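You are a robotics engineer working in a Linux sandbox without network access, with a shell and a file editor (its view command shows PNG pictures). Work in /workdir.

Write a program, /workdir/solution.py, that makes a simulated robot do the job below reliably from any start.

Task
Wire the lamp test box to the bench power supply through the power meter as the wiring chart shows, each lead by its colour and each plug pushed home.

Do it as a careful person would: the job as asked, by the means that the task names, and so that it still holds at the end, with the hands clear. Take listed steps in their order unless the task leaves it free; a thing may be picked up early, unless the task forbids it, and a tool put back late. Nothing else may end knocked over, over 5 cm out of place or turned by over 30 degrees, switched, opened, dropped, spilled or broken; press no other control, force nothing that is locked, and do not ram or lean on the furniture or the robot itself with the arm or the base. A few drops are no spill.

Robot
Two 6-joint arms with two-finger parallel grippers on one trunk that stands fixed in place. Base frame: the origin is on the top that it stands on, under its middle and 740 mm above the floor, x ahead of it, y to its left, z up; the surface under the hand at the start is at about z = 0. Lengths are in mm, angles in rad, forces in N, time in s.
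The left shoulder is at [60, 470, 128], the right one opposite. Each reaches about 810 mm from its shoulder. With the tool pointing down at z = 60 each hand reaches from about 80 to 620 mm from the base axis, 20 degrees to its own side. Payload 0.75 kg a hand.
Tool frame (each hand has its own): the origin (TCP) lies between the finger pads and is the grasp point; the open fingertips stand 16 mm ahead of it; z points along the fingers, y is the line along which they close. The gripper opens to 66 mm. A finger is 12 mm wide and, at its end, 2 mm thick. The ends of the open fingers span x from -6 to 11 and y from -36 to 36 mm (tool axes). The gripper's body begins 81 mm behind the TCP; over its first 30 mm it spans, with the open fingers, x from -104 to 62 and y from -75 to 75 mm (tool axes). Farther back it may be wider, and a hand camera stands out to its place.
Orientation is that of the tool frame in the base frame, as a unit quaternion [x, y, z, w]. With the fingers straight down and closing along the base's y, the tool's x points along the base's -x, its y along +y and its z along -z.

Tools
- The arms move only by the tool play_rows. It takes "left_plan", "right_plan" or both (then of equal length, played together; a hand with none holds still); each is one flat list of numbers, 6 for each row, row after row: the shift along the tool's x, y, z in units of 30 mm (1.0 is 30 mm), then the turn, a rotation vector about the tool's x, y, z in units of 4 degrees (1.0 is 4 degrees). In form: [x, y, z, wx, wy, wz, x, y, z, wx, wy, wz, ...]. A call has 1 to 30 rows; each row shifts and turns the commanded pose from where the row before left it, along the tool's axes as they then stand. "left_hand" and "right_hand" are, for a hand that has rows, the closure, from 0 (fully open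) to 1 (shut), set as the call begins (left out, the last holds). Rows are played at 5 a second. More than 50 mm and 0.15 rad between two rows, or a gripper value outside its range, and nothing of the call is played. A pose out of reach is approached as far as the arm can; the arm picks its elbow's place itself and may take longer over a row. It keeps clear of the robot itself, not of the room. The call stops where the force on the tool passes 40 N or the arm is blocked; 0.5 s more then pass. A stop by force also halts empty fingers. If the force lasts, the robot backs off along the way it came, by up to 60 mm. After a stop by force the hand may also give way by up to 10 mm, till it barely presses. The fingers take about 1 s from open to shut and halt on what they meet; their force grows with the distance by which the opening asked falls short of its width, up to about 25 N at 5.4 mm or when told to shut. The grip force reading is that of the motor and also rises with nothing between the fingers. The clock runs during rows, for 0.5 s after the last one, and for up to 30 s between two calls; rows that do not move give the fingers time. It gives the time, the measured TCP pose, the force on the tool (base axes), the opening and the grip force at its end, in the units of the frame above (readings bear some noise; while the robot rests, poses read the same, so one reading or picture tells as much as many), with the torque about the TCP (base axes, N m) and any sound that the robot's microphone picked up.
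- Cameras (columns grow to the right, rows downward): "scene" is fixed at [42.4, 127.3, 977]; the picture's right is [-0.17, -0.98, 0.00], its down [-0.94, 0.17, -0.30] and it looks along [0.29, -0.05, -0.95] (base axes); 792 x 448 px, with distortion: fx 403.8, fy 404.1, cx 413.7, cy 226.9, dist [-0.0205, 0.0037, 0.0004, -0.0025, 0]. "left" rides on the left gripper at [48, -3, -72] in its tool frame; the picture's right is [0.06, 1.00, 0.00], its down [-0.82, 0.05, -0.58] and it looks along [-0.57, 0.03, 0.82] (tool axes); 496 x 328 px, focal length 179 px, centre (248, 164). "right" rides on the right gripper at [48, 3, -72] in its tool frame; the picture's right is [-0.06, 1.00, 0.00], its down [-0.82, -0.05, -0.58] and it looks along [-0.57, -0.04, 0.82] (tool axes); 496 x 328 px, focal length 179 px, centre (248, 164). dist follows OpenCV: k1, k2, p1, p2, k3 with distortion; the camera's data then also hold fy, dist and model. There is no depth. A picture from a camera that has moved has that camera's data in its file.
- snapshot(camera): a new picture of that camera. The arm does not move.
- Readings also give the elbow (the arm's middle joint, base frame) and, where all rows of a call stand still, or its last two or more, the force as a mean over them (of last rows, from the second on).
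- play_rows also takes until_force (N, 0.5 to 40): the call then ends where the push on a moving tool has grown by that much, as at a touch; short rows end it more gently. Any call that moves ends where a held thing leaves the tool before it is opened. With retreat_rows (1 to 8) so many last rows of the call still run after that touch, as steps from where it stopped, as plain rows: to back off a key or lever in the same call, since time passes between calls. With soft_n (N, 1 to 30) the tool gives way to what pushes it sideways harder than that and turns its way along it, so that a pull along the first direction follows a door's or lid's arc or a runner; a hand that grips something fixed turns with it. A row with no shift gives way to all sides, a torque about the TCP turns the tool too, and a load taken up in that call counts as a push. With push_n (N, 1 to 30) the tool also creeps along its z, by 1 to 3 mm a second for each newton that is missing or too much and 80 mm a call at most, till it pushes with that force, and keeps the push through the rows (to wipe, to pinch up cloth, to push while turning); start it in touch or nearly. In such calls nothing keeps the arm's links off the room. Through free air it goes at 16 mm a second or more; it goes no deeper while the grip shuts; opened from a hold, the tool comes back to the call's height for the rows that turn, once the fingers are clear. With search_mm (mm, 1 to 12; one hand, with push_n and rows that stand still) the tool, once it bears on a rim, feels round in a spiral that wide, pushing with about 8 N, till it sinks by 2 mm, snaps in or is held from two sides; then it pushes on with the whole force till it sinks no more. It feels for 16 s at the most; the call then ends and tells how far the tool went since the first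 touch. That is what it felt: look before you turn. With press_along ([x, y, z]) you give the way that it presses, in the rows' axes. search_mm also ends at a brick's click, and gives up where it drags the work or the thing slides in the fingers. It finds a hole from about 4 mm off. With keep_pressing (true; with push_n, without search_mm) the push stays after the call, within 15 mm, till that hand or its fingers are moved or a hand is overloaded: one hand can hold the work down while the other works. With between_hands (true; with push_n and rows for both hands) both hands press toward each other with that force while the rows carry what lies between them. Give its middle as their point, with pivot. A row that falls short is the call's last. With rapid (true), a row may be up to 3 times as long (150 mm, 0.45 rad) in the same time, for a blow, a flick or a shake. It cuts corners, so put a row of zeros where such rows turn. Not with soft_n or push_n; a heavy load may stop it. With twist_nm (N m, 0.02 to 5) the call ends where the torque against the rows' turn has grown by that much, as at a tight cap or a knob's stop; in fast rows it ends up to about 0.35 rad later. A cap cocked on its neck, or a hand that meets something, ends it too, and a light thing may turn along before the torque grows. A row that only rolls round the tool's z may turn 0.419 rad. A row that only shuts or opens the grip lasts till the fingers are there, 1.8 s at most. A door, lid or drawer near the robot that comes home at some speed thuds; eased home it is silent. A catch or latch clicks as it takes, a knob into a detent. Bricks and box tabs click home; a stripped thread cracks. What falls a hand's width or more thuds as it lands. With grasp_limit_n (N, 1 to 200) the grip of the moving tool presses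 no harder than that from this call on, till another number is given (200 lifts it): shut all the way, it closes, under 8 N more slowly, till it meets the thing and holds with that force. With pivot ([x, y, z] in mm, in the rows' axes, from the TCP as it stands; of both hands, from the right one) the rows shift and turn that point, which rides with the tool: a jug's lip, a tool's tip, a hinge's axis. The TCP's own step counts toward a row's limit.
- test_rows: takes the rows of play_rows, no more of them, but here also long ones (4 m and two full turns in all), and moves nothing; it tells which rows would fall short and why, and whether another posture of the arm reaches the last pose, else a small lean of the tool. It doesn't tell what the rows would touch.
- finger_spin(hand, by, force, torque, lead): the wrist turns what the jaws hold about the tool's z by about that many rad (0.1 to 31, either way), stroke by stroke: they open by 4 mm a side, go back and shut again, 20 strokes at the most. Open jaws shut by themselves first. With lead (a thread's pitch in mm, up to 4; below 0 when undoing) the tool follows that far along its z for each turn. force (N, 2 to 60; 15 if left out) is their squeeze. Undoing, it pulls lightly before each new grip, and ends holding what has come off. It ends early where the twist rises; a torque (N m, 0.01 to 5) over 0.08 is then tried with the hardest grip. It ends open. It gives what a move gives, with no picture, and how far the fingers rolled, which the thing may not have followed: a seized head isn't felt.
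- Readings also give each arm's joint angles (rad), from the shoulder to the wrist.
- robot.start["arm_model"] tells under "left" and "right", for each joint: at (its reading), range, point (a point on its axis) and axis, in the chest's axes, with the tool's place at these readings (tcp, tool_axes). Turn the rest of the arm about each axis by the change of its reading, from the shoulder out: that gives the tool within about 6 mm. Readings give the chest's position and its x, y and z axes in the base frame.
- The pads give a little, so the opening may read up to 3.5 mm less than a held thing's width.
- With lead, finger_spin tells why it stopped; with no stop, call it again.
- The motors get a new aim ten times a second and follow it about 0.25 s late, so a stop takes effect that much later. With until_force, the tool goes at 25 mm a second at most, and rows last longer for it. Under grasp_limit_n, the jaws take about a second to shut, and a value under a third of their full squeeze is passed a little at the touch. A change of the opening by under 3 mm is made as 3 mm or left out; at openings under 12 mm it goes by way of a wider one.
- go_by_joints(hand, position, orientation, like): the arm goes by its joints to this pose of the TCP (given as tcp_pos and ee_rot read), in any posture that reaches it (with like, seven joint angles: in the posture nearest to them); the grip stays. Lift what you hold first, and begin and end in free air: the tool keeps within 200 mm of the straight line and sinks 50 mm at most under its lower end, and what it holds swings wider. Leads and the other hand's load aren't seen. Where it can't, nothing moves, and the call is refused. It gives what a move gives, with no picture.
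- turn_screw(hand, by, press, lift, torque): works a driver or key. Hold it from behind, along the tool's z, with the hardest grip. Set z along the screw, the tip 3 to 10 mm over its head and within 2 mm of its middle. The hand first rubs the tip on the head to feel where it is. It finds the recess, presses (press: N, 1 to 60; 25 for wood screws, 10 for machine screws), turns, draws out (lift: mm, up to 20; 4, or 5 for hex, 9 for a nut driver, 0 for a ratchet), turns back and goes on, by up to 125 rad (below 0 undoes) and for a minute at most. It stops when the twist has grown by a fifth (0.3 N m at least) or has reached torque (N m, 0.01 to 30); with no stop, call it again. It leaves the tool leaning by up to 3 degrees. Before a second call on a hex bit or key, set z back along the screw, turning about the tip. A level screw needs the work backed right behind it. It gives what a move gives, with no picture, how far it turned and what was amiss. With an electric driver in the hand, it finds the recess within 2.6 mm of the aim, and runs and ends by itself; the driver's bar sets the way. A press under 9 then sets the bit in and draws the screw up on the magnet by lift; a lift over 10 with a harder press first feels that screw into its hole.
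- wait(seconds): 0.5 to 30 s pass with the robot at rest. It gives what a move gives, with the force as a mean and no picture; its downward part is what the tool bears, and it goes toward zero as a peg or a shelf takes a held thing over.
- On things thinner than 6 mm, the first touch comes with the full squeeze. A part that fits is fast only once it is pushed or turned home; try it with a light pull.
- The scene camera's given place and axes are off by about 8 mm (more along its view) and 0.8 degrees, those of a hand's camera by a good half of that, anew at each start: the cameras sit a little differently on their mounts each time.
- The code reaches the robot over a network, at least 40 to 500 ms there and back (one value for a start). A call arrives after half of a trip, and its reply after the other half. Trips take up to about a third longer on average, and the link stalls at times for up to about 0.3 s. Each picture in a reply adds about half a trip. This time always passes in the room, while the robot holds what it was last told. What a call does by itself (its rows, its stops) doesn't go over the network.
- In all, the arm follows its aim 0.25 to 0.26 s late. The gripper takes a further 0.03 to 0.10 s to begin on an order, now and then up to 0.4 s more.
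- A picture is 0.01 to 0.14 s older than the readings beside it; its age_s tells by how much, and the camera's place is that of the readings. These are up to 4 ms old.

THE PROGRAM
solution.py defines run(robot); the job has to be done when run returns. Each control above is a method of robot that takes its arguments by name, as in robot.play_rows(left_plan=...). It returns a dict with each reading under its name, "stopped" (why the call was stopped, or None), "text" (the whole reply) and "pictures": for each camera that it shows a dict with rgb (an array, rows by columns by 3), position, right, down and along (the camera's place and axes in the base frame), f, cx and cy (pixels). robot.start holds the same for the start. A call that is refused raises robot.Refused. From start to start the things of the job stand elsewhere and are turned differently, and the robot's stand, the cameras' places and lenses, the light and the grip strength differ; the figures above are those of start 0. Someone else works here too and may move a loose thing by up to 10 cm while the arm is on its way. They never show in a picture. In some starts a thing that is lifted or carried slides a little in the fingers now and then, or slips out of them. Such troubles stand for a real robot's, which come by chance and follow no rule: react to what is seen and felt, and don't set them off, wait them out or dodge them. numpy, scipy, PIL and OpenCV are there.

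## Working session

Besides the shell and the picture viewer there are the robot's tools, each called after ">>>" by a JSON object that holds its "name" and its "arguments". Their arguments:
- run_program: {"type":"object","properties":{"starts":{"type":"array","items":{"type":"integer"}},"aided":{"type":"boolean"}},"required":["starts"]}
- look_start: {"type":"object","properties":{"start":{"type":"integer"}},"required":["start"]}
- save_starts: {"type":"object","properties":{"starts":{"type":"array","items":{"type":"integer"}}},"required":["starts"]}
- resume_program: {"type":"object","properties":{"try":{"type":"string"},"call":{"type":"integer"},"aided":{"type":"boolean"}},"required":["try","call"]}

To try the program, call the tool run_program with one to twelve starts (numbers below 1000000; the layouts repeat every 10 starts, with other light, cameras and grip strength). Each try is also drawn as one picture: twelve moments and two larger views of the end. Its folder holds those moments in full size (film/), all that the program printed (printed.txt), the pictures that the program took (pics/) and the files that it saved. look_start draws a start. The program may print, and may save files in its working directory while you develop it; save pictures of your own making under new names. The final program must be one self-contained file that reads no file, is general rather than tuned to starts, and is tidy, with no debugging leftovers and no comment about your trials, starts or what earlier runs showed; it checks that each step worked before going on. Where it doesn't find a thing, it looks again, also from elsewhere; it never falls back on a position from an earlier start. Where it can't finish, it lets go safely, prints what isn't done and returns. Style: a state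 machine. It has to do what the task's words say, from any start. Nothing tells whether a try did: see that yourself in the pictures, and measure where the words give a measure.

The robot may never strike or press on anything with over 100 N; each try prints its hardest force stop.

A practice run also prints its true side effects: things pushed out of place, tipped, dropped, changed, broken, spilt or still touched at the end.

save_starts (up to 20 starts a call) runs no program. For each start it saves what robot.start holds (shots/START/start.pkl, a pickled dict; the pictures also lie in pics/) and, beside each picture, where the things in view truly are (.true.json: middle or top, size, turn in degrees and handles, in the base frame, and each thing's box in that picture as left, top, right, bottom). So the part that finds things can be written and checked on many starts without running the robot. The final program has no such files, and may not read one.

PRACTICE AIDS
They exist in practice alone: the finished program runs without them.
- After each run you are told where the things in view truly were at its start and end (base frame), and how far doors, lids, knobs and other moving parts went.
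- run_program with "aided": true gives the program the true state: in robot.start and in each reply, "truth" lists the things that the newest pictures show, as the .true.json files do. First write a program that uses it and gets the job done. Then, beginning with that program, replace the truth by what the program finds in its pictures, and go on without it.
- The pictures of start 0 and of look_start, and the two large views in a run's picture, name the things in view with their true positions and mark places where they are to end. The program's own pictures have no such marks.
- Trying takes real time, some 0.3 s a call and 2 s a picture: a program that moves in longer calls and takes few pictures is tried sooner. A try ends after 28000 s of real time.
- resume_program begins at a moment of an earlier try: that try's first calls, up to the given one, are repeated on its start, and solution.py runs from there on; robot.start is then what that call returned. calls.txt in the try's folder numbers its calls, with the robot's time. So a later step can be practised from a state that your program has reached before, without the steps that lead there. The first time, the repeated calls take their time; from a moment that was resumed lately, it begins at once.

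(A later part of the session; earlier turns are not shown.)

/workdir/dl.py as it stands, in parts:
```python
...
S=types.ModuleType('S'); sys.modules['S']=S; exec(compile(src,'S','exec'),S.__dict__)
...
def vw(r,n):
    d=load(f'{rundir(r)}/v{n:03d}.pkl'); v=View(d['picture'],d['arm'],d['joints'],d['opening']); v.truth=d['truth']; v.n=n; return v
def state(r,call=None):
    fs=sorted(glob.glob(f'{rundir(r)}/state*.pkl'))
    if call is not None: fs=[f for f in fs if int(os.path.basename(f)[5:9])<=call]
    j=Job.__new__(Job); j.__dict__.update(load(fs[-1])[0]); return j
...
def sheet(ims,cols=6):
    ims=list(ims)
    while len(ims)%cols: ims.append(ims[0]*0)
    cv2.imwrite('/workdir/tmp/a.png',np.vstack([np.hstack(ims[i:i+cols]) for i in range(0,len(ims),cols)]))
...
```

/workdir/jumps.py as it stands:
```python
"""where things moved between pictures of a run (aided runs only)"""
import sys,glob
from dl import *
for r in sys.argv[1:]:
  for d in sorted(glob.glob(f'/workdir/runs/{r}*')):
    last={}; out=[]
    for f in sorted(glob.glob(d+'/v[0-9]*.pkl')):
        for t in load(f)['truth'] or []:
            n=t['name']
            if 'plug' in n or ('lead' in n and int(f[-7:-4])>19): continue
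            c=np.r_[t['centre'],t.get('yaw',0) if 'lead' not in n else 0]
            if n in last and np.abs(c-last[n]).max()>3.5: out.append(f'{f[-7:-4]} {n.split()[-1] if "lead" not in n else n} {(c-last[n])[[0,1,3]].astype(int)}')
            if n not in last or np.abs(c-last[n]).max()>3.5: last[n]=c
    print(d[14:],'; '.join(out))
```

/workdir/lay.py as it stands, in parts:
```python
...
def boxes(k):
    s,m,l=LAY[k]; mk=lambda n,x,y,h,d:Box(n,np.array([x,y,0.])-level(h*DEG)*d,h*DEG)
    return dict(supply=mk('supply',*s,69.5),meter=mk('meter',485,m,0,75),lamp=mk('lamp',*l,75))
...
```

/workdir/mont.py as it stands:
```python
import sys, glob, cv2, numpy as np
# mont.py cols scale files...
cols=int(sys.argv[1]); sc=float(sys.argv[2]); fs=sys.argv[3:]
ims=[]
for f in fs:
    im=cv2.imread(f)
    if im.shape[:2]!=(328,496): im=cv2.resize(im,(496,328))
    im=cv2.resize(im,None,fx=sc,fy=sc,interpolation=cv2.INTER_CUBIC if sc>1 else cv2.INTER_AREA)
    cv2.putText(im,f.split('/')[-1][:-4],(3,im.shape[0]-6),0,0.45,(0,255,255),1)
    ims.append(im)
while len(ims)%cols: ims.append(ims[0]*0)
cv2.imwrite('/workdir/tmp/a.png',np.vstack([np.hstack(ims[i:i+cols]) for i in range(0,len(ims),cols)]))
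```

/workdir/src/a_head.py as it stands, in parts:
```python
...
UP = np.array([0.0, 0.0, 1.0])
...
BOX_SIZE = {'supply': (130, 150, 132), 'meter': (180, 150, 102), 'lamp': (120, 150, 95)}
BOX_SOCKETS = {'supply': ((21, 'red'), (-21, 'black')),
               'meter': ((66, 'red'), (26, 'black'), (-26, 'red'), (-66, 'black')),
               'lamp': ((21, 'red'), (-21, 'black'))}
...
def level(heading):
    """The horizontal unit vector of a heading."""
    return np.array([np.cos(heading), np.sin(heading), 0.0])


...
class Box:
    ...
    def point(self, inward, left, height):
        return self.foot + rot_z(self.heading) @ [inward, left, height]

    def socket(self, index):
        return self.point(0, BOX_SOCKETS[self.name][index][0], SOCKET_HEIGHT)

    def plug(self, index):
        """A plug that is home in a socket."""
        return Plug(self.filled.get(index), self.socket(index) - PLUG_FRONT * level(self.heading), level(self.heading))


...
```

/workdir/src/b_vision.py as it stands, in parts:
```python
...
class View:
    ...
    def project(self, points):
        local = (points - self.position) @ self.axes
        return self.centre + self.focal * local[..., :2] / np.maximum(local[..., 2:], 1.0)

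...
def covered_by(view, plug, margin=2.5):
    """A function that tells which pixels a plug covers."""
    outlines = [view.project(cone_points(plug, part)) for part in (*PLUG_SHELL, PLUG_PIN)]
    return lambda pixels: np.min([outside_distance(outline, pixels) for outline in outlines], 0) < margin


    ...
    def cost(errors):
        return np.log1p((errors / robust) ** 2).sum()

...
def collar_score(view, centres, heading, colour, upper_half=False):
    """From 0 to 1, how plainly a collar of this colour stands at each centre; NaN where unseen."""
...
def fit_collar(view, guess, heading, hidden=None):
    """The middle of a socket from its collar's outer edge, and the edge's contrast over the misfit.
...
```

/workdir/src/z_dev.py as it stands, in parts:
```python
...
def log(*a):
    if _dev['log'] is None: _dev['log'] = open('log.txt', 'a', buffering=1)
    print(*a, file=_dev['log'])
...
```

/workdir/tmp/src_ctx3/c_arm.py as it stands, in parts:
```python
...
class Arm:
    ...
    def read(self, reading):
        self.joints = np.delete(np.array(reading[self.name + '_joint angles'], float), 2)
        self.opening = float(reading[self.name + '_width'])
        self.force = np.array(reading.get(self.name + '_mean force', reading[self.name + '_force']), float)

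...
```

>>> {"name": "run_program", "arguments": {"starts": [10,11,22,13,14,15,16,17,18,19], "aided": true}}

```text
start 10: the program ran to its end; ended at 512 s after 364 calls; force stops 0; side effects: none; picture: runs/021_start10/film.png
truly, at the start (base frame, mm): red test lead middle [312.0, 253.0, 3.0]; red banana plug middle [315.0, 150.0, 6.0], turned 12.0 degrees; red banana plug middle [354.0, 159.0, 6.0], turned -165.0 degrees; black test lead middle [213.0, 285.0, 3.0]; black banana plug middle [201.0, 183.0, 6.0], turned -9.0 degrees; black banana plug middle [240.0, 186.0, 6.0], turned 2.0 degrees; yellow test lead middle [326.0, -42.0, 3.0]; yellow banana plug middle [297.0, 57.0, 6.0], turned 2.0 degrees; yellow banana plug middle [337.0, 60.0, 6.0], turned 4.0 degrees; blue test lead middle [194.0, -83.0, 3.0]; blue banana plug middle [189.0, 20.0, 6.0], turned 177.0 degrees; blue banana plug middle [229.0, 14.0, 6.0], turned 179.0 degrees; bench power supply middle [479.0, 270.0, 66.0], turned -90.0 degrees; blue workshop t-shirt middle [328.0, -493.0, 44.0], its own corners (two of the hem, then the upper outer ends) [[422.0, -484.0, 4.0], [318.0, -512.0, 2.0], [409.0, -364.0, 12.0], [397.0, -552.0, 1.0]], the middle of its top edge [218.0, -460.0, 4.0], 12% lying open; power meter middle [485.0, 100.0, 51.0], turned -90.0 degrees; lamp test box middle [446.0, -70.0, 48.0], turned -93.0 degrees
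truly, at the end (base frame, mm): red test lead middle [317.0, 225.0, 21.0]; red banana plug middle [401.0, 290.0, 36.0], turned -89.0 degrees; red banana plug middle [401.0, 164.0, 36.0], turned -90.0 degrees; black test lead middle [305.0, 190.0, 21.0]; black banana plug middle [401.0, 126.0, 36.0], turned 89.0 degrees; black banana plug middle [401.0, 250.0, 36.0], turned 88.0 degrees; yellow test lead middle [288.0, 30.0, 21.0]; yellow banana plug middle [401.0, 74.0, 36.0], turned -90.0 degrees; yellow banana plug middle [362.0, -46.0, 36.0], turned -93.0 degrees; blue test lead middle [287.0, -11.0, 21.0]; blue banana plug middle [401.0, 36.0, 36.0], turned 92.0 degrees; blue banana plug middle [360.0, -85.0, 36.0], turned -94.0 degrees; blue workshop t-shirt middle [328.0, -493.0, 44.0], its own corners (two of the hem, then the upper outer ends) [[422.0, -484.0, 4.0], [318.0, -512.0, 2.0], [409.0, -364.0, 12.0], [397.0, -552.0, 1.0]], the middle of its top edge [218.0, -460.0, 4.0], 12% lying open; bench power supply middle [480.0, 270.0, 66.0], turned -90.0 degrees; power meter middle [486.0, 100.0, 51.0], turned -90.0 degrees; lamp test box middle [446.0, -70.0, 48.0], turned -93.0 degrees
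all eight plugs are home

start 11: the program ran to its end; ended at 627 s after 421 calls; force stops 1, the hardest at 40 N; side effects: none; picture: runs/021_start11/film.png
truly, at the start (base frame, mm): red test lead middle [323.0, 354.0, 3.0]; red banana plug middle [310.0, 251.0, 6.0], turned 3.0 degrees; red banana plug middle [350.0, 254.0, 6.0], turned -175.0 degrees; black test lead middle [244.0, 319.0, 3.0]; black banana plug middle [228.0, 217.0, 6.0], turned -10.0 degrees; black banana plug middle [268.0, 218.0, 6.0], turned 0.0 degrees; yellow test lead middle [334.0, -58.0, 3.0]; yellow banana plug middle [322.0, 44.0, 6.0], turned -8.0 degrees; yellow banana plug middle [362.0, 41.0, 6.0], turned -6.0 degrees; blue test lead middle [289.0, 62.0, 3.0]; blue banana plug middle [308.0, 163.0, 6.0], turned 165.0 degrees; blue banana plug middle [345.0, 149.0, 6.0], turned -84.0 degrees; bench power supply middle [479.0, 320.0, 66.0], turned -90.0 degrees; blue workshop t-shirt middle [328.0, -443.0, 44.0], its own corners (two of the hem, then the upper outer ends) [[422.0, -434.0, 4.0], [318.0, -462.0, 2.0], [409.0, -314.0, 12.0], [397.0, -502.0, 1.0]], the middle of its top edge [218.0, -410.0, 4.0], 12% lying open; power meter middle [485.0, 150.0, 51.0], turned -90.0 degrees; light switch rocker middle [734.0, 500.0, 453.0], turned to 7.0 degrees (shut -7.0, open 7.0)
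truly, at the end (base frame, mm): red test lead middle [318.0, 277.0, 19.0]; red banana plug middle [401.0, 340.0, 36.0], turned -89.0 degrees; red banana plug middle [401.0, 214.0, 36.0], turned -90.0 degrees; black test lead middle [305.0, 240.0, 20.0]; black banana plug middle [401.0, 176.0, 36.0], turned 87.0 degrees; black banana plug middle [401.0, 300.0, 36.0], turned 89.0 degrees; yellow test lead middle [312.0, 142.0, 18.0]; yellow banana plug middle [385.0, 257.0, 10.0], turned 82.0 degrees; yellow banana plug middle [393.0, 23.0, 36.0], turned -99.0 degrees; blue test lead middle [312.0, 56.0, 39.0]; blue banana plug middle [387.0, -17.0, 36.0], turned -99.0 degrees; blue banana plug middle [400.0, 86.0, 36.0], turned 91.0 degrees; blue workshop t-shirt middle [328.0, -443.0, 44.0], its own corners (two of the hem, then the upper outer ends) [[422.0, -434.0, 4.0], [318.0, -462.0, 2.0], [409.0, -314.0, 12.0], [397.0, -502.0, 1.0]], the middle of its top edge [218.0, -410.0, 4.0], 12% lying open; bench power supply middle [480.0, 320.0, 66.0], turned -90.0 degrees; power meter middle [486.0, 150.0, 51.0], turned -90.0 degrees
truly, parts that move: light switch rocker turns from -7 (shut) to 7 (open) degrees: 7 at the start, 7 to 7 on the way, 7 at the end
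pick: the fingers did not close on the yellow plug alone
pick: the yellow plug is not where it was seen
pick: the yellow plug is not where it was seen
pick: the yellow plug is not where it was seen
choose_move: no yellow plug can be reached
choose_move: no yellow plug can be reached
not done: no plug is home in [('meter', 2)]

start 22: the program ran to its end; ended at 580 s after 404 calls; force stops 0; side effects: none; picture: runs/021_start22/film.png
truly, at the start (base frame, mm): red test lead middle [387.0, 300.0, 3.0]; red banana plug middle [320.0, 221.0, 6.0], turned -30.0 degrees; red banana plug middle [355.0, 202.0, 6.0], turned 152.0 degrees; black test lead middle [235.0, 168.0, 3.0]; black banana plug middle [204.0, 70.0, 6.0], turned -19.0 degrees; black banana plug middle [244.0, 66.0, 6.0], turned -9.0 degrees; yellow test lead middle [344.0, -111.0, 3.0]; yellow banana plug middle [319.0, -10.0, 6.0], turned -1.0 degrees; yellow banana plug middle [359.0, -8.0, 6.0], turned 2.0 degrees; blue test lead middle [244.0, -212.0, 3.0]; blue banana plug middle [223.0, -111.0, 6.0], turned -174.0 degrees; blue banana plug middle [263.0, -111.0, 6.0], turned -172.0 degrees; bench power supply middle [479.0, 220.0, 66.0], turned -90.0 degrees; lamp test box middle [476.0, -125.0, 48.0], turned -93.0 degrees; power meter middle [485.0, 50.0, 51.0], turned -90.0 degrees
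truly, at the end (base frame, mm): red test lead middle [318.0, 177.0, 21.0]; red banana plug middle [401.0, 241.0, 36.0], turned -90.0 degrees; red banana plug middle [401.0, 115.0, 36.0], turned -90.0 degrees; black test lead middle [305.0, 140.0, 21.0]; black banana plug middle [401.0, 76.0, 36.0], turned 90.0 degrees; black banana plug middle [401.0, 201.0, 36.0], turned 89.0 degrees; yellow test lead middle [301.0, -34.0, 21.0]; yellow banana plug middle [401.0, 24.0, 36.0], turned -90.0 degrees; yellow banana plug middle [392.0, -101.0, 36.0], turned -93.0 degrees; blue test lead middle [300.0, -73.0, 20.0]; blue banana plug middle [401.0, -14.0, 36.0], turned 86.0 degrees; blue banana plug middle [390.0, -141.0, 36.0], turned -93.0 degrees; blue workshop t-shirt middle [328.0, -543.0, 44.0], its own corners (two of the hem, then the upper outer ends) [[422.0, -534.0, 4.0], [318.0, -562.0, 2.0], [409.0, -414.0, 12.0], [397.0, -602.0, 1.0]], the middle of its top edge [218.0, -510.0, 4.0], 12% lying open; bench power supply middle [480.0, 220.0, 66.0], turned -90.0 degrees; lamp test box middle [476.0, -125.0, 48.0], turned -93.0 degrees; power meter middle [486.0, 50.0, 51.0], turned -90.0 degrees
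pick: something lies in the way of the fingers
carry: the left hand finds no clear way
all eight plugs are home

start 13: the program ran to its end; ended at 869 s after 540 calls; force stops 0; side effects: none; picture: runs/021_start13/film.png
truly, at the start (base frame, mm): red test lead middle [332.0, 402.0, 3.0]; red banana plug middle [299.0, 304.0, 6.0], turned -8.0 degrees; red banana plug middle [339.0, 299.0, 6.0], turned 174.0 degrees; black test lead middle [263.0, 289.0, 3.0]; black banana plug middle [235.0, 189.0, 6.0], turned -14.0 degrees; black banana plug middle [275.0, 186.0, 6.0], turned -7.0 degrees; yellow test lead middle [278.0, -22.0, 3.0]; yellow banana plug middle [299.0, 79.0, 6.0], turned -24.0 degrees; yellow banana plug middle [336.0, 63.0, 6.0], turned -24.0 degrees; blue test lead middle [334.0, 104.0, 7.0]; blue banana plug middle [310.0, 204.0, 6.0], turned -1.0 degrees; blue banana plug middle [350.0, 204.0, 6.0], turned 0.0 degrees; blue workshop t-shirt middle [328.0, -443.0, 44.0], its own corners (two of the hem, then the upper outer ends) [[422.0, -434.0, 4.0], [318.0, -462.0, 2.0], [409.0, -314.0, 12.0], [397.0, -502.0, 1.0]], the middle of its top edge [218.0, -410.0, 4.0], 12% lying open; bench power supply middle [479.0, 320.0, 66.0], turned -90.0 degrees; power meter middle [485.0, 150.0, 51.0], turned -90.0 degrees
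truly, at the end (base frame, mm): red test lead middle [305.0, 280.0, 20.0]; red banana plug middle [401.0, 214.0, 36.0], turned -84.0 degrees; red banana plug middle [401.0, 340.0, 36.0], turned -89.0 degrees; black test lead middle [305.0, 240.0, 22.0]; black banana plug middle [401.0, 176.0, 36.0], turned 87.0 degrees; black banana plug middle [401.0, 300.0, 36.0], turned 91.0 degrees; yellow test lead middle [300.0, 67.0, 20.0]; yellow banana plug middle [401.0, 124.0, 36.0], turned 87.0 degrees; yellow banana plug middle [394.0, 16.0, 36.0], turned -96.0 degrees; blue test lead middle [302.0, 48.0, 12.0]; blue banana plug middle [375.0, 1.0, 6.0], turned -138.0 degrees; blue banana plug middle [401.0, 86.0, 36.0], turned 91.0 degrees; blue workshop t-shirt middle [328.0, -443.0, 44.0], its own corners (two of the hem, then the upper outer ends) [[422.0, -434.0, 4.0], [318.0, -462.0, 2.0], [409.0, -314.0, 12.0], [397.0, -502.0, 1.0]], the middle of its top edge [218.0, -410.0, 4.0], 12% lying open; bench power supply middle [480.0, 320.0, 66.0], turned -90.0 degrees; power meter middle [486.0, 150.0, 51.0], turned -90.0 degrees
pick: something lies in the way of the fingers
pick: something lies in the way of the fingers
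pick: something lies in the way of the fingers
check_box: the lamp was not found
check_box: the lamp was not found
check_box: the lamp was not found
pick: the yellow plug is not where it was seen
all eight plugs are home

start 14: the program ran to its end; ended at 557 s after 359 calls; force stops 0; side effects: none; picture: runs/021_start14/film.png
truly, at the start (base frame, mm): red test lead middle [248.0, 286.0, 3.0]; red banana plug middle [279.0, 188.0, 6.0], turned 28.0 degrees; red banana plug middle [314.0, 207.0, 6.0], turned -150.0 degrees; black test lead middle [202.0, 178.0, 3.0]; black banana plug middle [228.0, 78.0, 6.0], turned 13.0 degrees; black banana plug middle [264.0, 96.0, 6.0], turned 23.0 degrees; yellow test lead middle [370.0, -118.0, 3.0]; yellow banana plug middle [302.0, -40.0, 6.0], turned 29.0 degrees; yellow banana plug middle [336.0, -20.0, 6.0], turned 30.0 degrees; blue test lead middle [247.0, -149.0, 3.0]; blue banana plug middle [189.0, -64.0, 6.0], turned -152.0 degrees; blue banana plug middle [226.0, -48.0, 6.0], turned -149.0 degrees; lamp test box middle [485.0, -115.0, 48.0], turned -90.0 degrees; bench power supply middle [468.0, 227.0, 66.0], turned -91.0 degrees; power meter middle [485.0, 50.0, 51.0], turned -90.0 degrees
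truly, at the end (base frame, mm): red test lead middle [302.0, 183.0, 20.0]; red banana plug middle [401.0, 114.0, 36.0], turned 89.0 degrees; red banana plug middle [391.0, 252.0, 36.0], turned 86.0 degrees; black test lead middle [301.0, 144.0, 20.0]; black banana plug middle [401.0, 76.0, 36.0], turned 87.0 degrees; black banana plug middle [389.0, 212.0, 36.0], turned 87.0 degrees; yellow test lead middle [316.0, -48.0, 20.0]; yellow banana plug middle [401.0, 24.0, 36.0], turned -91.0 degrees; yellow banana plug middle [400.0, -94.0, 36.0], turned -90.0 degrees; blue test lead middle [304.0, -74.0, 21.0]; blue banana plug middle [401.0, -14.0, 36.0], turned 88.0 degrees; blue banana plug middle [400.0, -134.0, 36.0], turned -90.0 degrees; blue workshop t-shirt middle [328.0, -543.0, 44.0], its own corners (two of the hem, then the upper outer ends) [[422.0, -534.0, 4.0], [318.0, -562.0, 2.0], [409.0, -414.0, 12.0], [397.0, -602.0, 1.0]], the middle of its top edge [218.0, -510.0, 4.0], 12% lying open; bench power supply middle [470.0, 228.0, 66.0], turned -93.0 degrees; lamp test box middle [485.0, -115.0, 48.0], turned -90.0 degrees; power meter middle [486.0, 50.0, 51.0], turned -90.0 degrees
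all eight plugs are home

start 15: the program ran to its end; ended at 858 s after 462 calls; force stops 0; side effects: none; picture: runs/021_start15/film.png
truly, at the start (base frame, mm): red test lead middle [346.0, 239.0, 3.0]; red banana plug middle [331.0, 137.0, 6.0], turned 2.0 degrees; red banana plug middle [371.0, 139.0, 6.0], turned -175.0 degrees; black test lead middle [293.0, 313.0, 3.0]; black banana plug middle [220.0, 240.0, 6.0], turned -47.0 degrees; black banana plug middle [253.0, 218.0, 6.0], turned -37.0 degrees; yellow test lead middle [317.0, -96.0, 3.0]; yellow banana plug middle [323.0, 8.0, 6.0], turned -18.0 degrees; yellow banana plug middle [362.0, -2.0, 6.0], turned -16.0 degrees; blue test lead middle [178.0, -20.0, 3.0]; blue banana plug middle [158.0, 81.0, 6.0], turned -175.0 degrees; blue banana plug middle [198.0, 81.0, 6.0], turned -172.0 degrees; bench power supply middle [442.0, 273.0, 66.0], turned -90.0 degrees; blue workshop t-shirt middle [328.0, -493.0, 44.0], its own corners (two of the hem, then the upper outer ends) [[422.0, -484.0, 4.0], [318.0, -512.0, 2.0], [409.0, -364.0, 12.0], [397.0, -552.0, 1.0]], the middle of its top edge [218.0, -460.0, 4.0], 12% lying open; power meter middle [485.0, 100.0, 51.0], turned -90.0 degrees; lamp test box middle [485.0, -65.0, 48.0], turned -90.0 degrees
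truly, at the end (base frame, mm): red test lead middle [301.0, 219.0, 25.0]; red banana plug middle [363.0, 294.0, 36.0], turned 88.0 degrees; red banana plug middle [401.0, 164.0, 36.0], turned 96.0 degrees; black test lead middle [293.0, 313.0, 3.0]; black banana plug middle [220.0, 240.0, 6.0], turned -35.0 degrees; black banana plug middle [254.0, 217.0, 6.0], turned 147.0 degrees; yellow test lead middle [289.0, -48.0, 11.0]; yellow banana plug middle [358.0, 25.0, 6.0], turned 116.0 degrees; yellow banana plug middle [401.0, -46.0, 36.0], turned -89.0 degrees; blue test lead middle [160.0, -47.0, 3.0]; blue banana plug middle [159.0, 62.0, 6.0], turned -13.0 degrees; blue banana plug middle [202.0, 40.0, 6.0], turned -8.0 degrees; blue workshop t-shirt middle [328.0, -493.0, 44.0], its own corners (two of the hem, then the upper outer ends) [[422.0, -484.0, 4.0], [318.0, -512.0, 2.0], [409.0, -364.0, 12.0], [397.0, -552.0, 1.0]], the middle of its top edge [218.0, -460.0, 4.0], 12% lying open; bench power supply middle [443.0, 273.0, 66.0], turned -91.0 degrees; power meter middle [486.0, 100.0, 51.0], turned -90.0 degrees; lamp test box middle [486.0, -65.0, 48.0], turned -90.0 degrees
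pick: the red plug is not where it was seen
push_home: the plug does not go home
pick: the yellow plug is not where it was seen
pick: the yellow plug is not where it was seen
pick: something lies in the way of the fingers
pick: the black plug is not where it was seen
pick: the black plug is not where it was seen
check_box: the lamp was not found
check_box: the lamp was not found
check_box: the lamp was not found
check_box: the lamp was not found
pick: the black plug is not where it was seen
pick: the black plug is not where it was seen
pick: the yellow plug is not where it was seen
pick: something lies in the way of the fingers
check_box: the lamp was not found
check_box: the lamp was not found
pick: the black plug is not where it was seen
pick: the black plug is not where it was seen
not done: no plug is home in [('supply', 1), ('meter', 1), ('meter', 2), ('meter', 3), ('lamp', 1)]

start 16: the program ran to its end; ended at 683 s after 432 calls; force stops 0; side effects: none; picture: runs/021_start16/film.png
truly, at the start (base frame, mm): red test lead middle [267.0, 379.0, 3.0]; red banana plug middle [309.0, 285.0, 6.0], turned 35.0 degrees; red banana plug middle [342.0, 309.0, 6.0], turned -143.0 degrees; black test lead middle [215.0, 301.0, 3.0]; black banana plug middle [182.0, 203.0, 6.0], turned -21.0 degrees; black banana plug middle [221.0, 198.0, 6.0], turned -10.0 degrees; yellow test lead middle [320.0, 85.0, 3.0]; yellow banana plug middle [316.0, 188.0, 6.0], turned -20.0 degrees; yellow banana plug middle [355.0, 182.0, 6.0], turned -10.0 degrees; blue test lead middle [288.0, -3.0, 4.0]; blue banana plug middle [273.0, 101.0, 6.0], turned 178.0 degrees; blue banana plug middle [315.0, 94.0, 6.0], turned 167.0 degrees; blue workshop t-shirt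 middle [328.0, -443.0, 44.0], its own corners (two of the hem, then the upper outer ends) [[422.0, -434.0, 4.0], [318.0, -462.0, 2.0], [409.0, -314.0, 12.0], [397.0, -502.0, 1.0]], the middle of its top edge [218.0, -410.0, 4.0], 12% lying open; bench power supply middle [479.0, 320.0, 66.0], turned -90.0 degrees; power meter middle [485.0, 150.0, 51.0], turned -90.0 degrees; lamp test box middle [485.0, -15.0, 48.0], turned -90.0 degrees
truly, at the end (base frame, mm): red test lead middle [305.0, 277.0, 19.0]; red banana plug middle [401.0, 214.0, 36.0], turned 89.0 degrees; red banana plug middle [401.0, 340.0, 36.0], turned -83.0 degrees; black test lead middle [305.0, 239.0, 20.0]; black banana plug middle [401.0, 176.0, 36.0], turned 85.0 degrees; black banana plug middle [401.0, 300.0, 36.0], turned 90.0 degrees; yellow test lead middle [306.0, 60.0, 16.0]; yellow banana plug middle [401.0, 124.0, 36.0], turned 96.0 degrees; yellow banana plug middle [400.0, 5.0, 36.0], turned -91.0 degrees; blue test lead middle [304.0, 25.0, 21.0]; blue banana plug middle [401.0, 86.0, 36.0], turned 92.0 degrees; blue banana plug middle [400.0, -35.0, 36.0], turned 92.0 degrees; blue workshop t-shirt middle [328.0, -443.0, 44.0], its own corners (two of the hem, then the upper outer ends) [[422.0, -434.0, 4.0], [318.0, -462.0, 2.0], [409.0, -314.0, 12.0], [397.0, -502.0, 1.0]], the middle of its top edge [218.0, -410.0, 4.0], 12% lying open; bench power supply middle [480.0, 320.0, 66.0], turned -90.0 degrees; power meter middle [486.0, 150.0, 51.0], turned -90.0 degrees
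pick: the yellow plug is not in the fingers
all eight plugs are home

start 17: the program ran to its end; ended at 932 s after 557 calls; force stops 0; side effects: none; picture: runs/021_start17/film.png
truly, at the start (base frame, mm): red test lead middle [347.0, 377.0, 3.0]; red banana plug middle [312.0, 280.0, 6.0], turned -9.0 degrees; red banana plug middle [352.0, 274.0, 6.0], turned 173.0 degrees; black test lead middle [261.0, 243.0, 3.0]; black banana plug middle [194.0, 165.0, 6.0], turned -39.0 degrees; black banana plug middle [228.0, 145.0, 6.0], turned -32.0 degrees; yellow test lead middle [319.0, 26.0, 3.0]; yellow banana plug middle [331.0, 129.0, 6.0], turned -21.0 degrees; yellow banana plug middle [369.0, 116.0, 6.0], turned -19.0 degrees; blue test lead middle [205.0, -100.0, 3.0]; blue banana plug middle [195.0, 3.0, 6.0], turned 179.0 degrees; blue banana plug middle [235.0, -1.0, 6.0], turned -178.0 degrees; lamp test box middle [485.0, -65.0, 48.0], turned -90.0 degrees; power meter middle [485.0, 100.0, 51.0], turned -90.0 degrees; bench power supply middle [479.0, 270.0, 66.0], turned -90.0 degrees
truly, at the end (base frame, mm): red test lead middle [296.0, 317.0, 12.0]; red banana plug middle [336.0, 226.0, 6.0], turned -146.0 degrees; red banana plug middle [401.0, 291.0, 36.0], turned -90.0 degrees; black test lead middle [261.0, 242.0, 4.0]; black banana plug middle [193.0, 165.0, 6.0], turned -30.0 degrees; black banana plug middle [227.0, 145.0, 6.0], turned -30.0 degrees; yellow test lead middle [284.0, -32.0, 10.0]; yellow banana plug middle [323.0, 79.0, 6.0], turned 146.0 degrees; yellow banana plug middle [401.0, -45.0, 36.0], turned -90.0 degrees; blue test lead middle [305.0, -25.0, 22.0]; blue banana plug middle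 [401.0, 35.0, 36.0], turned 88.0 degrees; blue banana plug middle [401.0, -85.0, 36.0], turned -90.0 degrees; blue workshop t-shirt middle [328.0, -493.0, 44.0], its own corners (two of the hem, then the upper outer ends) [[422.0, -484.0, 4.0], [318.0, -512.0, 2.0], [409.0, -364.0, 12.0], [397.0, -552.0, 1.0]], the middle of its top edge [218.0, -460.0, 4.0], 12% lying open; bench power supply middle [480.0, 270.0, 66.0], turned -90.0 degrees; power meter middle [485.0, 100.0, 51.0], turned -90.0 degrees; lamp test box middle [486.0, -65.0, 48.0], turned -90.0 degrees
pick: the red plug is not where it was seen
pick: the red plug is not where it was seen
pick: the red plug is not where it was seen
pick: the fingers did not close on the red plug alone
push_home: the plug does not go home
pick: something lies in the way of the fingers
pick: something lies in the way of the fingers
pick: something lies in the way of the fingers
pick: something lies in the way of the fingers
pick: something lies in the way of the fingers
pick: the black plug is not where it was seen
pick: something lies in the way of the fingers
pick: something lies in the way of the fingers
pick: something lies in the way of the fingers
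pick: something lies in the way of the fingers
pick: something lies in the way of the fingers
pick: something lies in the way of the fingers
pick: something lies in the way of the fingers
pick: something lies in the way of the fingers
pick: something lies in the way of the fingers
pick: something lies in the way of the fingers
pick: something lies in the way of the fingers
pick: something lies in the way of the fingers
not done: no plug is home in [('supply', 1), ('meter', 0), ('meter', 1), ('meter', 2)]

start 18: the program ran to its end; ended at 553 s after 382 calls; force stops 0; side effects: none; picture: runs/021_start18/film.png
truly, at the start (base frame, mm): red test lead middle [283.0, 332.0, 3.0]; red banana plug middle [290.0, 227.0, 6.0], turned 20.0 degrees; red banana plug middle [328.0, 242.0, 6.0], turned -158.0 degrees; black test lead middle [237.0, 429.0, 3.0]; black banana plug middle [210.0, 330.0, 6.0], turned -17.0 degrees; black banana plug middle [250.0, 327.0, 6.0], turned -5.0 degrees; yellow test lead middle [269.0, -81.0, 3.0]; yellow banana plug middle [306.0, 15.0, 6.0], turned -36.0 degrees; yellow banana plug middle [340.0, -6.0, 6.0], turned -33.0 degrees; blue test lead middle [168.0, -48.0, 3.0]; blue banana plug middle [175.0, 55.0, 6.0], turned 171.0 degrees; blue banana plug middle [214.0, 45.0, 6.0], turned 173.0 degrees; blue workshop t-shirt middle [328.0, -443.0, 44.0], its own corners (two of the hem, then the upper outer ends) [[422.0, -434.0, 4.0], [318.0, -462.0, 2.0], [409.0, -314.0, 12.0], [397.0, -502.0, 1.0]], the middle of its top edge [218.0, -410.0, 4.0], 12% lying open; bench power supply middle [479.0, 320.0, 66.0], turned -90.0 degrees; power meter middle [485.0, 150.0, 51.0], turned -90.0 degrees
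truly, at the end (base frame, mm): red test lead middle [306.0, 273.0, 23.0]; red banana plug middle [401.0, 340.0, 36.0], turned -90.0 degrees; red banana plug middle [401.0, 214.0, 36.0], turned 91.0 degrees; black test lead middle [309.0, 257.0, 25.0]; black banana plug middle [401.0, 176.0, 36.0], turned 90.0 degrees; black banana plug middle [401.0, 300.0, 36.0], turned 90.0 degrees; yellow test lead middle [305.0, 63.0, 20.0]; yellow banana plug middle [401.0, 124.0, 36.0], turned 92.0 degrees; yellow banana plug middle [400.0, -2.0, 36.0], turned -92.0 degrees; blue test lead middle [325.0, 34.0, 23.0]; blue banana plug middle [401.0, 86.0, 36.0], turned -92.0 degrees; blue banana plug middle [399.0, -42.0, 36.0], turned -91.0 degrees; blue workshop t-shirt middle [328.0, -443.0, 44.0], its own corners (two of the hem, then the upper outer ends) [[422.0, -434.0, 4.0], [318.0, -462.0, 2.0], [409.0, -314.0, 12.0], [397.0, -502.0, 1.0]], the middle of its top edge [218.0, -410.0, 4.0], 12% lying open; bench power supply middle [480.0, 320.0, 66.0], turned -90.0 degrees; power meter middle [486.0, 150.0, 51.0], turned -90.0 degrees
check_box: the lamp was not found
all eight plugs are home

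start 19: the program ran to its end; ended at 655 s after 432 calls; force stops 0; side effects: none; picture: runs/021_start19/film.png
truly, at the start (base frame, mm): red test lead middle [351.0, 172.0, 3.0]; red banana plug middle [302.0, 81.0, 6.0], turned -18.0 degrees; red banana plug middle [341.0, 70.0, 6.0], turned 165.0 degrees; black test lead middle [328.0, 293.0, 3.0]; black banana plug middle [306.0, 192.0, 6.0], turned -11.0 degrees; black banana plug middle [346.0, 192.0, 6.0], turned -4.0 degrees; yellow test lead middle [337.0, -115.0, 3.0]; yellow banana plug middle [315.0, -14.0, 6.0], turned 0.0 degrees; yellow banana plug middle [355.0, -14.0, 6.0], turned 0.0 degrees; blue test lead middle [245.0, -97.0, 3.0]; blue banana plug middle [234.0, 6.0, 6.0], turned -155.0 degrees; lamp test box middle [443.0, -154.0, 48.0], turned -117.0 degrees; bench power supply middle [466.0, 232.0, 66.0], turned -84.0 degrees; power meter middle [485.0, 50.0, 51.0], turned -90.0 degrees
truly, at the end (base frame, mm): red test lead middle [354.0, 204.0, 16.0]; red banana plug middle [401.0, 114.0, 36.0], turned 89.0 degrees; red banana plug middle [387.0, 247.0, 36.0], turned -86.0 degrees; black test lead middle [354.0, 275.0, 3.0]; black banana plug middle [302.0, 186.0, 6.0], turned -15.0 degrees; black banana plug middle [369.0, 166.0, 6.0], turned 172.0 degrees; yellow test lead middle [322.0, -40.0, 17.0]; yellow banana plug middle [401.0, 24.0, 36.0], turned 89.0 degrees; yellow banana plug middle [402.0, -116.0, 36.0], turned -119.0 degrees; blue test lead middle [195.0, -174.0, 3.0]; blue banana plug middle [204.0, -61.0, 6.0], turned 173.0 degrees; blue banana plug middle [266.0, -103.0, 6.0], turned -25.0 degrees; blue workshop t-shirt middle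 [328.0, -542.0, 44.0], its own corners (two of the hem, then the upper outer ends) [[422.0, -534.0, 4.0], [318.0, -562.0, 2.0], [409.0, -414.0, 12.0], [397.0, -602.0, 1.0]], the middle of its top edge [218.0, -510.0, 4.0], 12% lying open; bench power supply middle [467.0, 234.0, 66.0], turned -86.0 degrees; lamp test box middle [466.0, -175.0, 48.0], turned -119.0 degrees
read_chart: the wiring chart could not be read
check_box: the supply was not found
check_box: the supply was not found
pick: the black plug is not where it was seen
check_box: the supply was not found
check_box: the lamp was not found
check_box: the lamp was not found
check_box: the lamp was not found
check_box: the lamp was not found
pick: the black plug is not where it was seen
pick: the black plug is not where it was seen
check_box: the lamp was not found
check_box: the lamp was not found
not done: no plug is home in [('supply', 1), ('meter', 1), ('meter', 3), ('lamp', 1)]
```

```bash
cd /workdir && sed -i "s/((21, 'red'), (-21, 'black'))/((20, 'red'), (-20, 'black'))/g; s/((66, 'red'), (26, 'black'), (-26, 'red'), (-66, 'black'))/((64, 'red'), (26, 'black'), (-26, 'red'), (-64, 'black'))/" src/a_head.py && cat > sm.py <<'E'
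import sys,glob,re
short=lambda s:re.sub(r' +',' ',s).replace('[ ','[').replace(' ]',']').replace('. ',' ').replace('.]',']')
only='-t' in sys.argv
for r in [a for a in sys.argv[1:] if a[0]!='-']:
  for d in sorted(glob.glob(f'/workdir/runs/{r}*')):
    print('#####',d[14:]); L=open(d+'/log.txt').read().splitlines(); last=''; out=''; bad=False; v=''
    def flush():
        if out and (bad or not only): print(out)
    for l in L:
        if l.startswith('== '): call=l.split()[3]
        if l.startswith('      * '): v=l.split()[2]
        if l.startswith('   tip error'): last=short(l[13:])
        if l.startswith('move '):
            flush(); bad=False; w=short(l[5:]).replace('tilt 24 ','').replace(' 6]',']').replace("('",'').replace("', ",'').replace(')','').replace('left','L').replace('right','R')
            out=f'@{call} {v} '+re.sub(r' cost.*','',w)
        elif l.startswith('entered'):
            g=float(l.split()[1].split('>')[-1]); out+=f' E{g:.0f}' if g<-6 else f' MISS{last}{l.split()[1]}'; bad|=g>=-6
        elif l.startswith('pushed'): out+=' P'+l.split()[1] if 'snap' in l else ''; 
        elif l.startswith('TROUBLE'): out+=' T:'+v+' '+re.sub(r'\b(the|plug|is|was) ','',l[8:])[:38]; bad=True
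        elif l.startswith(('lay','NOTE')): out+=' '+short(re.sub(r'\.\d+','',l)).replace('NOTE ','')
        elif 'stopped' in l or 'heard: pop' in l or 'thud' in l or 'ended' in l:
            t=l[l.index(' w ')+8:] if ' w ' in l else l
            out+=' {'+l.split()[1]+':'+re.sub(r'\(.*?\)|stopped in row|the ','',t)[:40].strip()+'}'; bad=True
        elif l.startswith(('Traceback','  File')) or 'Error' in l: out+='\n'+l; bad=True
    flush()
E
python sm.py 021_start10 021_start14; python sm.py -t 021_start11 021_start22 021_start13 021_start15 021_start16 021_start18; grep -h -c "pushed 16 .*snap" runs/021*/log.txt | tr '\n' ' '; grep -h "pushed" runs/021*/log.txt | grep snap | cut -d' ' -f2 | sort | uniq -c; python jumps.py 021
```

```text
##### 021_start10
@40 v019 red L supply0 [312 152] lean 0 E-10 P21
@74 v029 red L meter0 [329 220] lean 8 E-8 P21
@108 v039 yellow R lamp0 [334 56] lean -20 E-12 P16
@150 v049 yellow L meter2 [286 40] lean 0 E-9 P21
@186 v060 black L supply1 [237 189] lean 0 E-10 P16
@219 v070 black L meter1 [196 175] lean 0 E-8 P26
@262 v084 blue R lamp1 [222 6] lean 0 backs out E-12 P16
@306 v094 blue L meter3 [185 17] lean 12 E-8 P21
##### 021_start14
@41 v019 yellow R lamp0 [335 -25] lean -16 E-12 P16
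@83 v029 yellow R meter2 [301 -48] lean 0 E-13 P16
@127 v044 red L supply0 [309 210] lean -4 E-11 P16
@160 v054 red L meter0 [288 163] lean -8 E-12 P16
@193 v064 black L supply1 [258 98] lean -8 E-11 P16
@226 v074 black L meter1 [225 81] lean 0 E-11 P16
@260 v084 blue R lamp1 [223 -52] lean 0 E-13 P16
@302 v094 blue R meter3 [185 -63] lean 0 E-11 P16
##### 021_start11
@40 v019 red L supply0 [311 251] lean 0 MISS[2.1 1.2 -1.9]0.3>-5.5 E-10 P31
@185 v059 blue L meter3 [245 62] lean 24 E-11 {217:heard: snap  7 : arm was blocked; comman} P26
@265 v080 yellow L meter2 [307 53] lean -4 {279:topped in row 1 : force on tool passed i} T:v083 pick fingers did not close on yellow a
@285 v084 yellow L meter2 [341 186] lean 8 T:v090 pick yellow not where it seen
@306 v093 yellow L meter2 [363 107] lean -32 T:v099 pick yellow not where it seen
@323 v100 yellow L meter2 [363 124] lean -12 T:v103 pick yellow not where it seen
@334 v104 black L supply1 [269 218] lean 0 {337:heard: thud, thud} backs out E-12 P16
@370 v115 black L meter1 [229 215] lean 0 E-11 P16 T:v126 choose_move no yellow can be reached T:v127 choose_move no yellow can be reached
##### 021_start22
@84 v029 yellow R meter2 [314 -23] lean 0 T:v031 pick something lies in way of fingers
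@162 v052 red L meter0 [371 211] lean 28 T:v056 carry left hand finds no clear way lay [320 181 6] -15
@344 v104 blue R meter3 [227 -47] lean 0 MISS[2.8 0.8 -1.3]-0.0>-0.3 E-11 P16
##### 021_start13
@102 v033 blue R meter3 for L [252 54] lean 0 T:v034 pick something lies in way of fingers
@112 v035 blue L meter3 [251 53] lean 24 T:v037 pick something lies in way of fingers
@122 v038 blue R meter3 [251 54] lean 0 T:v040 pick something lies in way of fingers
@325 v096 yellow R lamp0 [338 58] lean 0 T:v102 check_box lamp not found
@343 v103 yellow R lamp0 [300 74] lean 0 T:v109 check_box lamp not found
@361 v110 yellow R lamp0 [337 58] lean 0 T:v116 check_box lamp not found
@379 v117 yellow L lamp0 for R [337 58] lean 0 T:v119 pick yellow not where it seen
@388 v120 yellow R lamp0 for R [337 58] lean 0 lay [230 31 6] 60 {406:heard: pop}
##### 021_start15
@40 v019 red L supply0 for L [373 142] tilt 0 lean 16 T:v020 pick red not where it seen
@138 v048 yellow R lamp0 [363 -6] lean -12 E-9 {174:7 : arm was blocked; commanded pose is} {175:7 : arm was blocked; commanded pose is} {176:6 : arm was blocked; commanded pose is} T:v057 push_home does not go home lay [320 -76 6] 75
@230 v068 yellow L meter2 [358 22] lean 0 T:v070 pick yellow not where it seen
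@239 v071 yellow L meter2 [357 23] lean 0 T:v073 pick yellow not where it seen
@247 v074 yellow R meter2 [357 23] lean 0 T:v076 pick something lies in way of fingers
@265 v080 black L supply1 [224 243] lean 0 T:v082 pick black not where it seen
@273 v083 black L supply1 [224 243] lean 0 T:v085 pick black not where it seen
@281 v086 blue R lamp1 [200 77] lean 0 T:v092 check_box lamp not found
@299 v093 blue R lamp1 [200 76] lean 0 T:v099 check_box lamp not found
@317 v100 blue R lamp1 [159 77] lean 0 T:v106 check_box lamp not found
@356 v111 blue R lamp1 [204 37] lean 0 T:v117 check_box lamp not found
@374 v118 black L supply1 for L [225 242] lean 0 T:v119 pick black not where it seen
@380 v120 black L supply1 [224 243] lean 0 T:v122 pick black not where it seen
@388 v123 yellow L meter2 for L [357 22] lean 0 T:v124 pick yellow not where it seen
@394 v125 yellow R meter2 for L [357 23] lean 0 T:v126 pick something lies in way of fingers
@403 v127 blue R lamp1 [160 57] lean 0 T:v133 check_box lamp not found
@419 v134 blue R lamp1 [204 35] lean 0 T:v140 check_box lamp not found
@436 v141 black L supply1 [258 221] lean 4 T:v143 pick black not where it seen
@444 v144 black L supply1 for L [224 243] lean 0 T:v145 pick black not where it seen
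##### 021_start16
@172 v053 yellow L meter2 [298 78] lean 0 backs out {187:topped in row 4 : held thing left tool;} T:v057 pick yellow not in fingers
@227 v068 blue R lamp1 [310 87] lean 0 backs out MISS[3.2 -0.4 -0.3]-1.7>-2.8 E-9 P16
@286 v084 blue L meter3 [270 99] lean 0 MISS[3.3 -0.2 -0.3]2.1>-1.5 E-8 P21
@371 v111 black L meter1 [184 206] lean 0 MISS[2.3 0.6 -1.2]-2.1>-6.0 E-11 P26
##### 021_start18
@262 v082 blue R lamp1 [205 42] lean 0 T:v088 check_box lamp not found
3 5 7 8 1 3 2 5 3 7      44 16
     12 21
      9 26
      1 31
021_start10 
021_start11 105 box [-1  7 -8]
021_start13 124 box [-9  2 -6]
021_start14 
021_start15 
021_start16 
021_start17 
021_start18 
021_start19 071 box [ 23 -21  -2]
021_start22 
```

```bash
cd /workdir && cat > t14.py <<'E'
from dl import *
S.VERBOSE[0]=0
ims=[]
for r,n,c,name in (('021_start13',97,325,'lamp'),('021_start13',98,325,'lamp'),('021_start15',87,281,'lamp'),('021_start15',88,281,'lamp'),('021_start18',83,262,'lamp'),('021_start18',84,262,'lamp')):
    v=vw(r,n); j=state(r,c); b=j.boxes[name]
    o=[]
    for i,(_,col) in enumerate(BOX_SOCKETS[name]):
        f=i in b.filled; c_,q=fit_collar(v,b.socket(i),b.heading,covered_by(v,b.plug(i),1.0) if f else None)
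        o.append((f,(c_-b.socket(i)).round(1),round(q,1),np.round(collar_score(v,c_,b.heading,col,f),2)))
    print(r,n,o)
    u=v.project(b.point(0,0,36)); k=4; M=np.array([[k,0,240-k*u[0]],[0,k,200-k*u[1]]])
    im=cv2.warpAffine(v.rgb[:,:,::-1].astype(np.uint8),M,(480,340),flags=cv2.INTER_CUBIC)
    for i in range(len(BOX_SOCKETS[name])):
        a=np.linspace(0,6.283,24)[:,None]
        for p in v.project(b.socket(i)+9*(np.cos(a)*level(b.heading+np.pi/2)+np.sin(a)*UP)): cv2.circle(im,tuple(np.rint((p-u)*k+[240,200]).astype(int).tolist()),1,(255,255,0),-1)
    ims.append(im)
sheet(ims,3)
E
python t14.py
```

```text
021_start13 97 [(False, array([-0.9, -0.3,  0.9]), 5.2, 1.0), (True, array([-0.8, -0.4,  0.8]), 8.6, 1.0)]
021_start13 98 [(False, array([-1.7, -0.2,  0. ]), 4.3, 1.0), (True, array([0., 0., 0.]), 0.0, 1.0)]
021_start15 87 [(True, array([ 91.3,   5.9, -72.3]), 106.8, -0.21), (False, array([ 4. , -0.2, -2.4]), 19.3, 1.0)]
021_start15 88 [(True, array([0., 0., 0.]), 0.0, 0.01), (False, array([ 5.2, -0.1, -4.1]), 16.3, 1.0)]
021_start18 83 [(True, array([-5.1, -0.4,  3.9]), 8.8, 0.79), (False, array([ 0.5, -0.7, -1. ]), 13.2, 1.0)]
021_start18 84 [(True, array([0., 0., 0.]), 0.0, 0.37), (False, array([ 3.9, -0.7, -3.2]), 15.4, 1.0)]
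```

View /workdir/tmp/a.png

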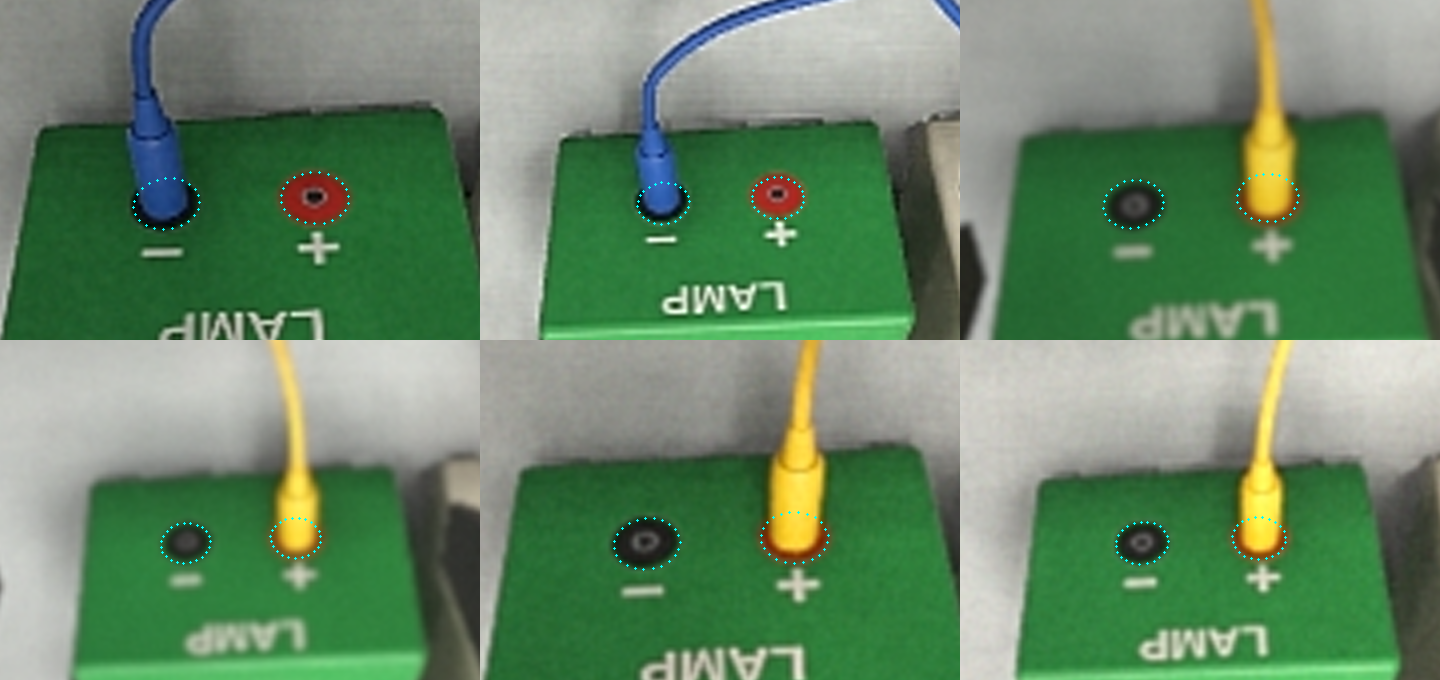

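```bash
cd /workdir && python sm.py -t 021_start17 021_start19 | cut -c1-170 | awk 'NR<12 || /19/ && NR>24' | head -30; R=runs/021_start; python mont.py 3 1.0 ${R}15/v020.png ${R}15/v070.png ${R}15/v076.png ${R}15/v082.png ${R}13/v034.png ${R}13/v037.png ${R}22/v031.png ${R}13/v119.png ${R}19/v071.png
```

```text
##### 021_start17
@73 v029 red L meter0 [311 275] lean 28 T:v032 pick red not where it seen
@84 v033 red L meter0 [311 275] lean 28 T:v036 pick red not where it seen
@95 v037 red L meter0 for L [311 275] lean 24 T:v039 pick red not where it seen
@104 v040 red L meter0 [310 275] lean 24 T:v043 pick fingers did not close on red alon
@121 v044 yellow R lamp0 [368 113] lean -16 E-10 {158:3 : arm was blocked; commanded pose is} {159:7 : arm was blocked; commanded pose is} T:v053 push_home does not go ho
@216 v064 yellow L meter2 [305 62] lean 0 T:v066 pick something lies in way of fingers
@226 v067 yellow L meter2 [306 63] lean 0 T:v069 pick something lies in way of fingers
@236 v070 yellow R meter2 [306 62] lean 0 T:v072 pick something lies in way of fingers
@249 v074 blue R lamp1 [183 4] lean 0 T:v077 pick something lies in way of fingers
@263 v078 black L supply1 [227 146] lean 0 T:v080 pick something lies in way of fingers
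##### 021_start19
@233 v082 black L supply1 [301 190] lean 4 T:v088 check_box supply not found
@249 v089 black L supply1 [301 190] lean 4 T:v095 check_box supply not found
@271 v098 black L supply1 [301 190] lean 4 T:v104 check_box supply not found
@321 v119 blue R lamp1 [195 -9] lean 0 T:v125 check_box lamp not found
@372 v137 black L supply1 for L [301 190] lean 4 T:v138 pick black not where it seen
@378 v139 black L supply1 [301 190] lean 4 T:v141 pick black not where it seen
```

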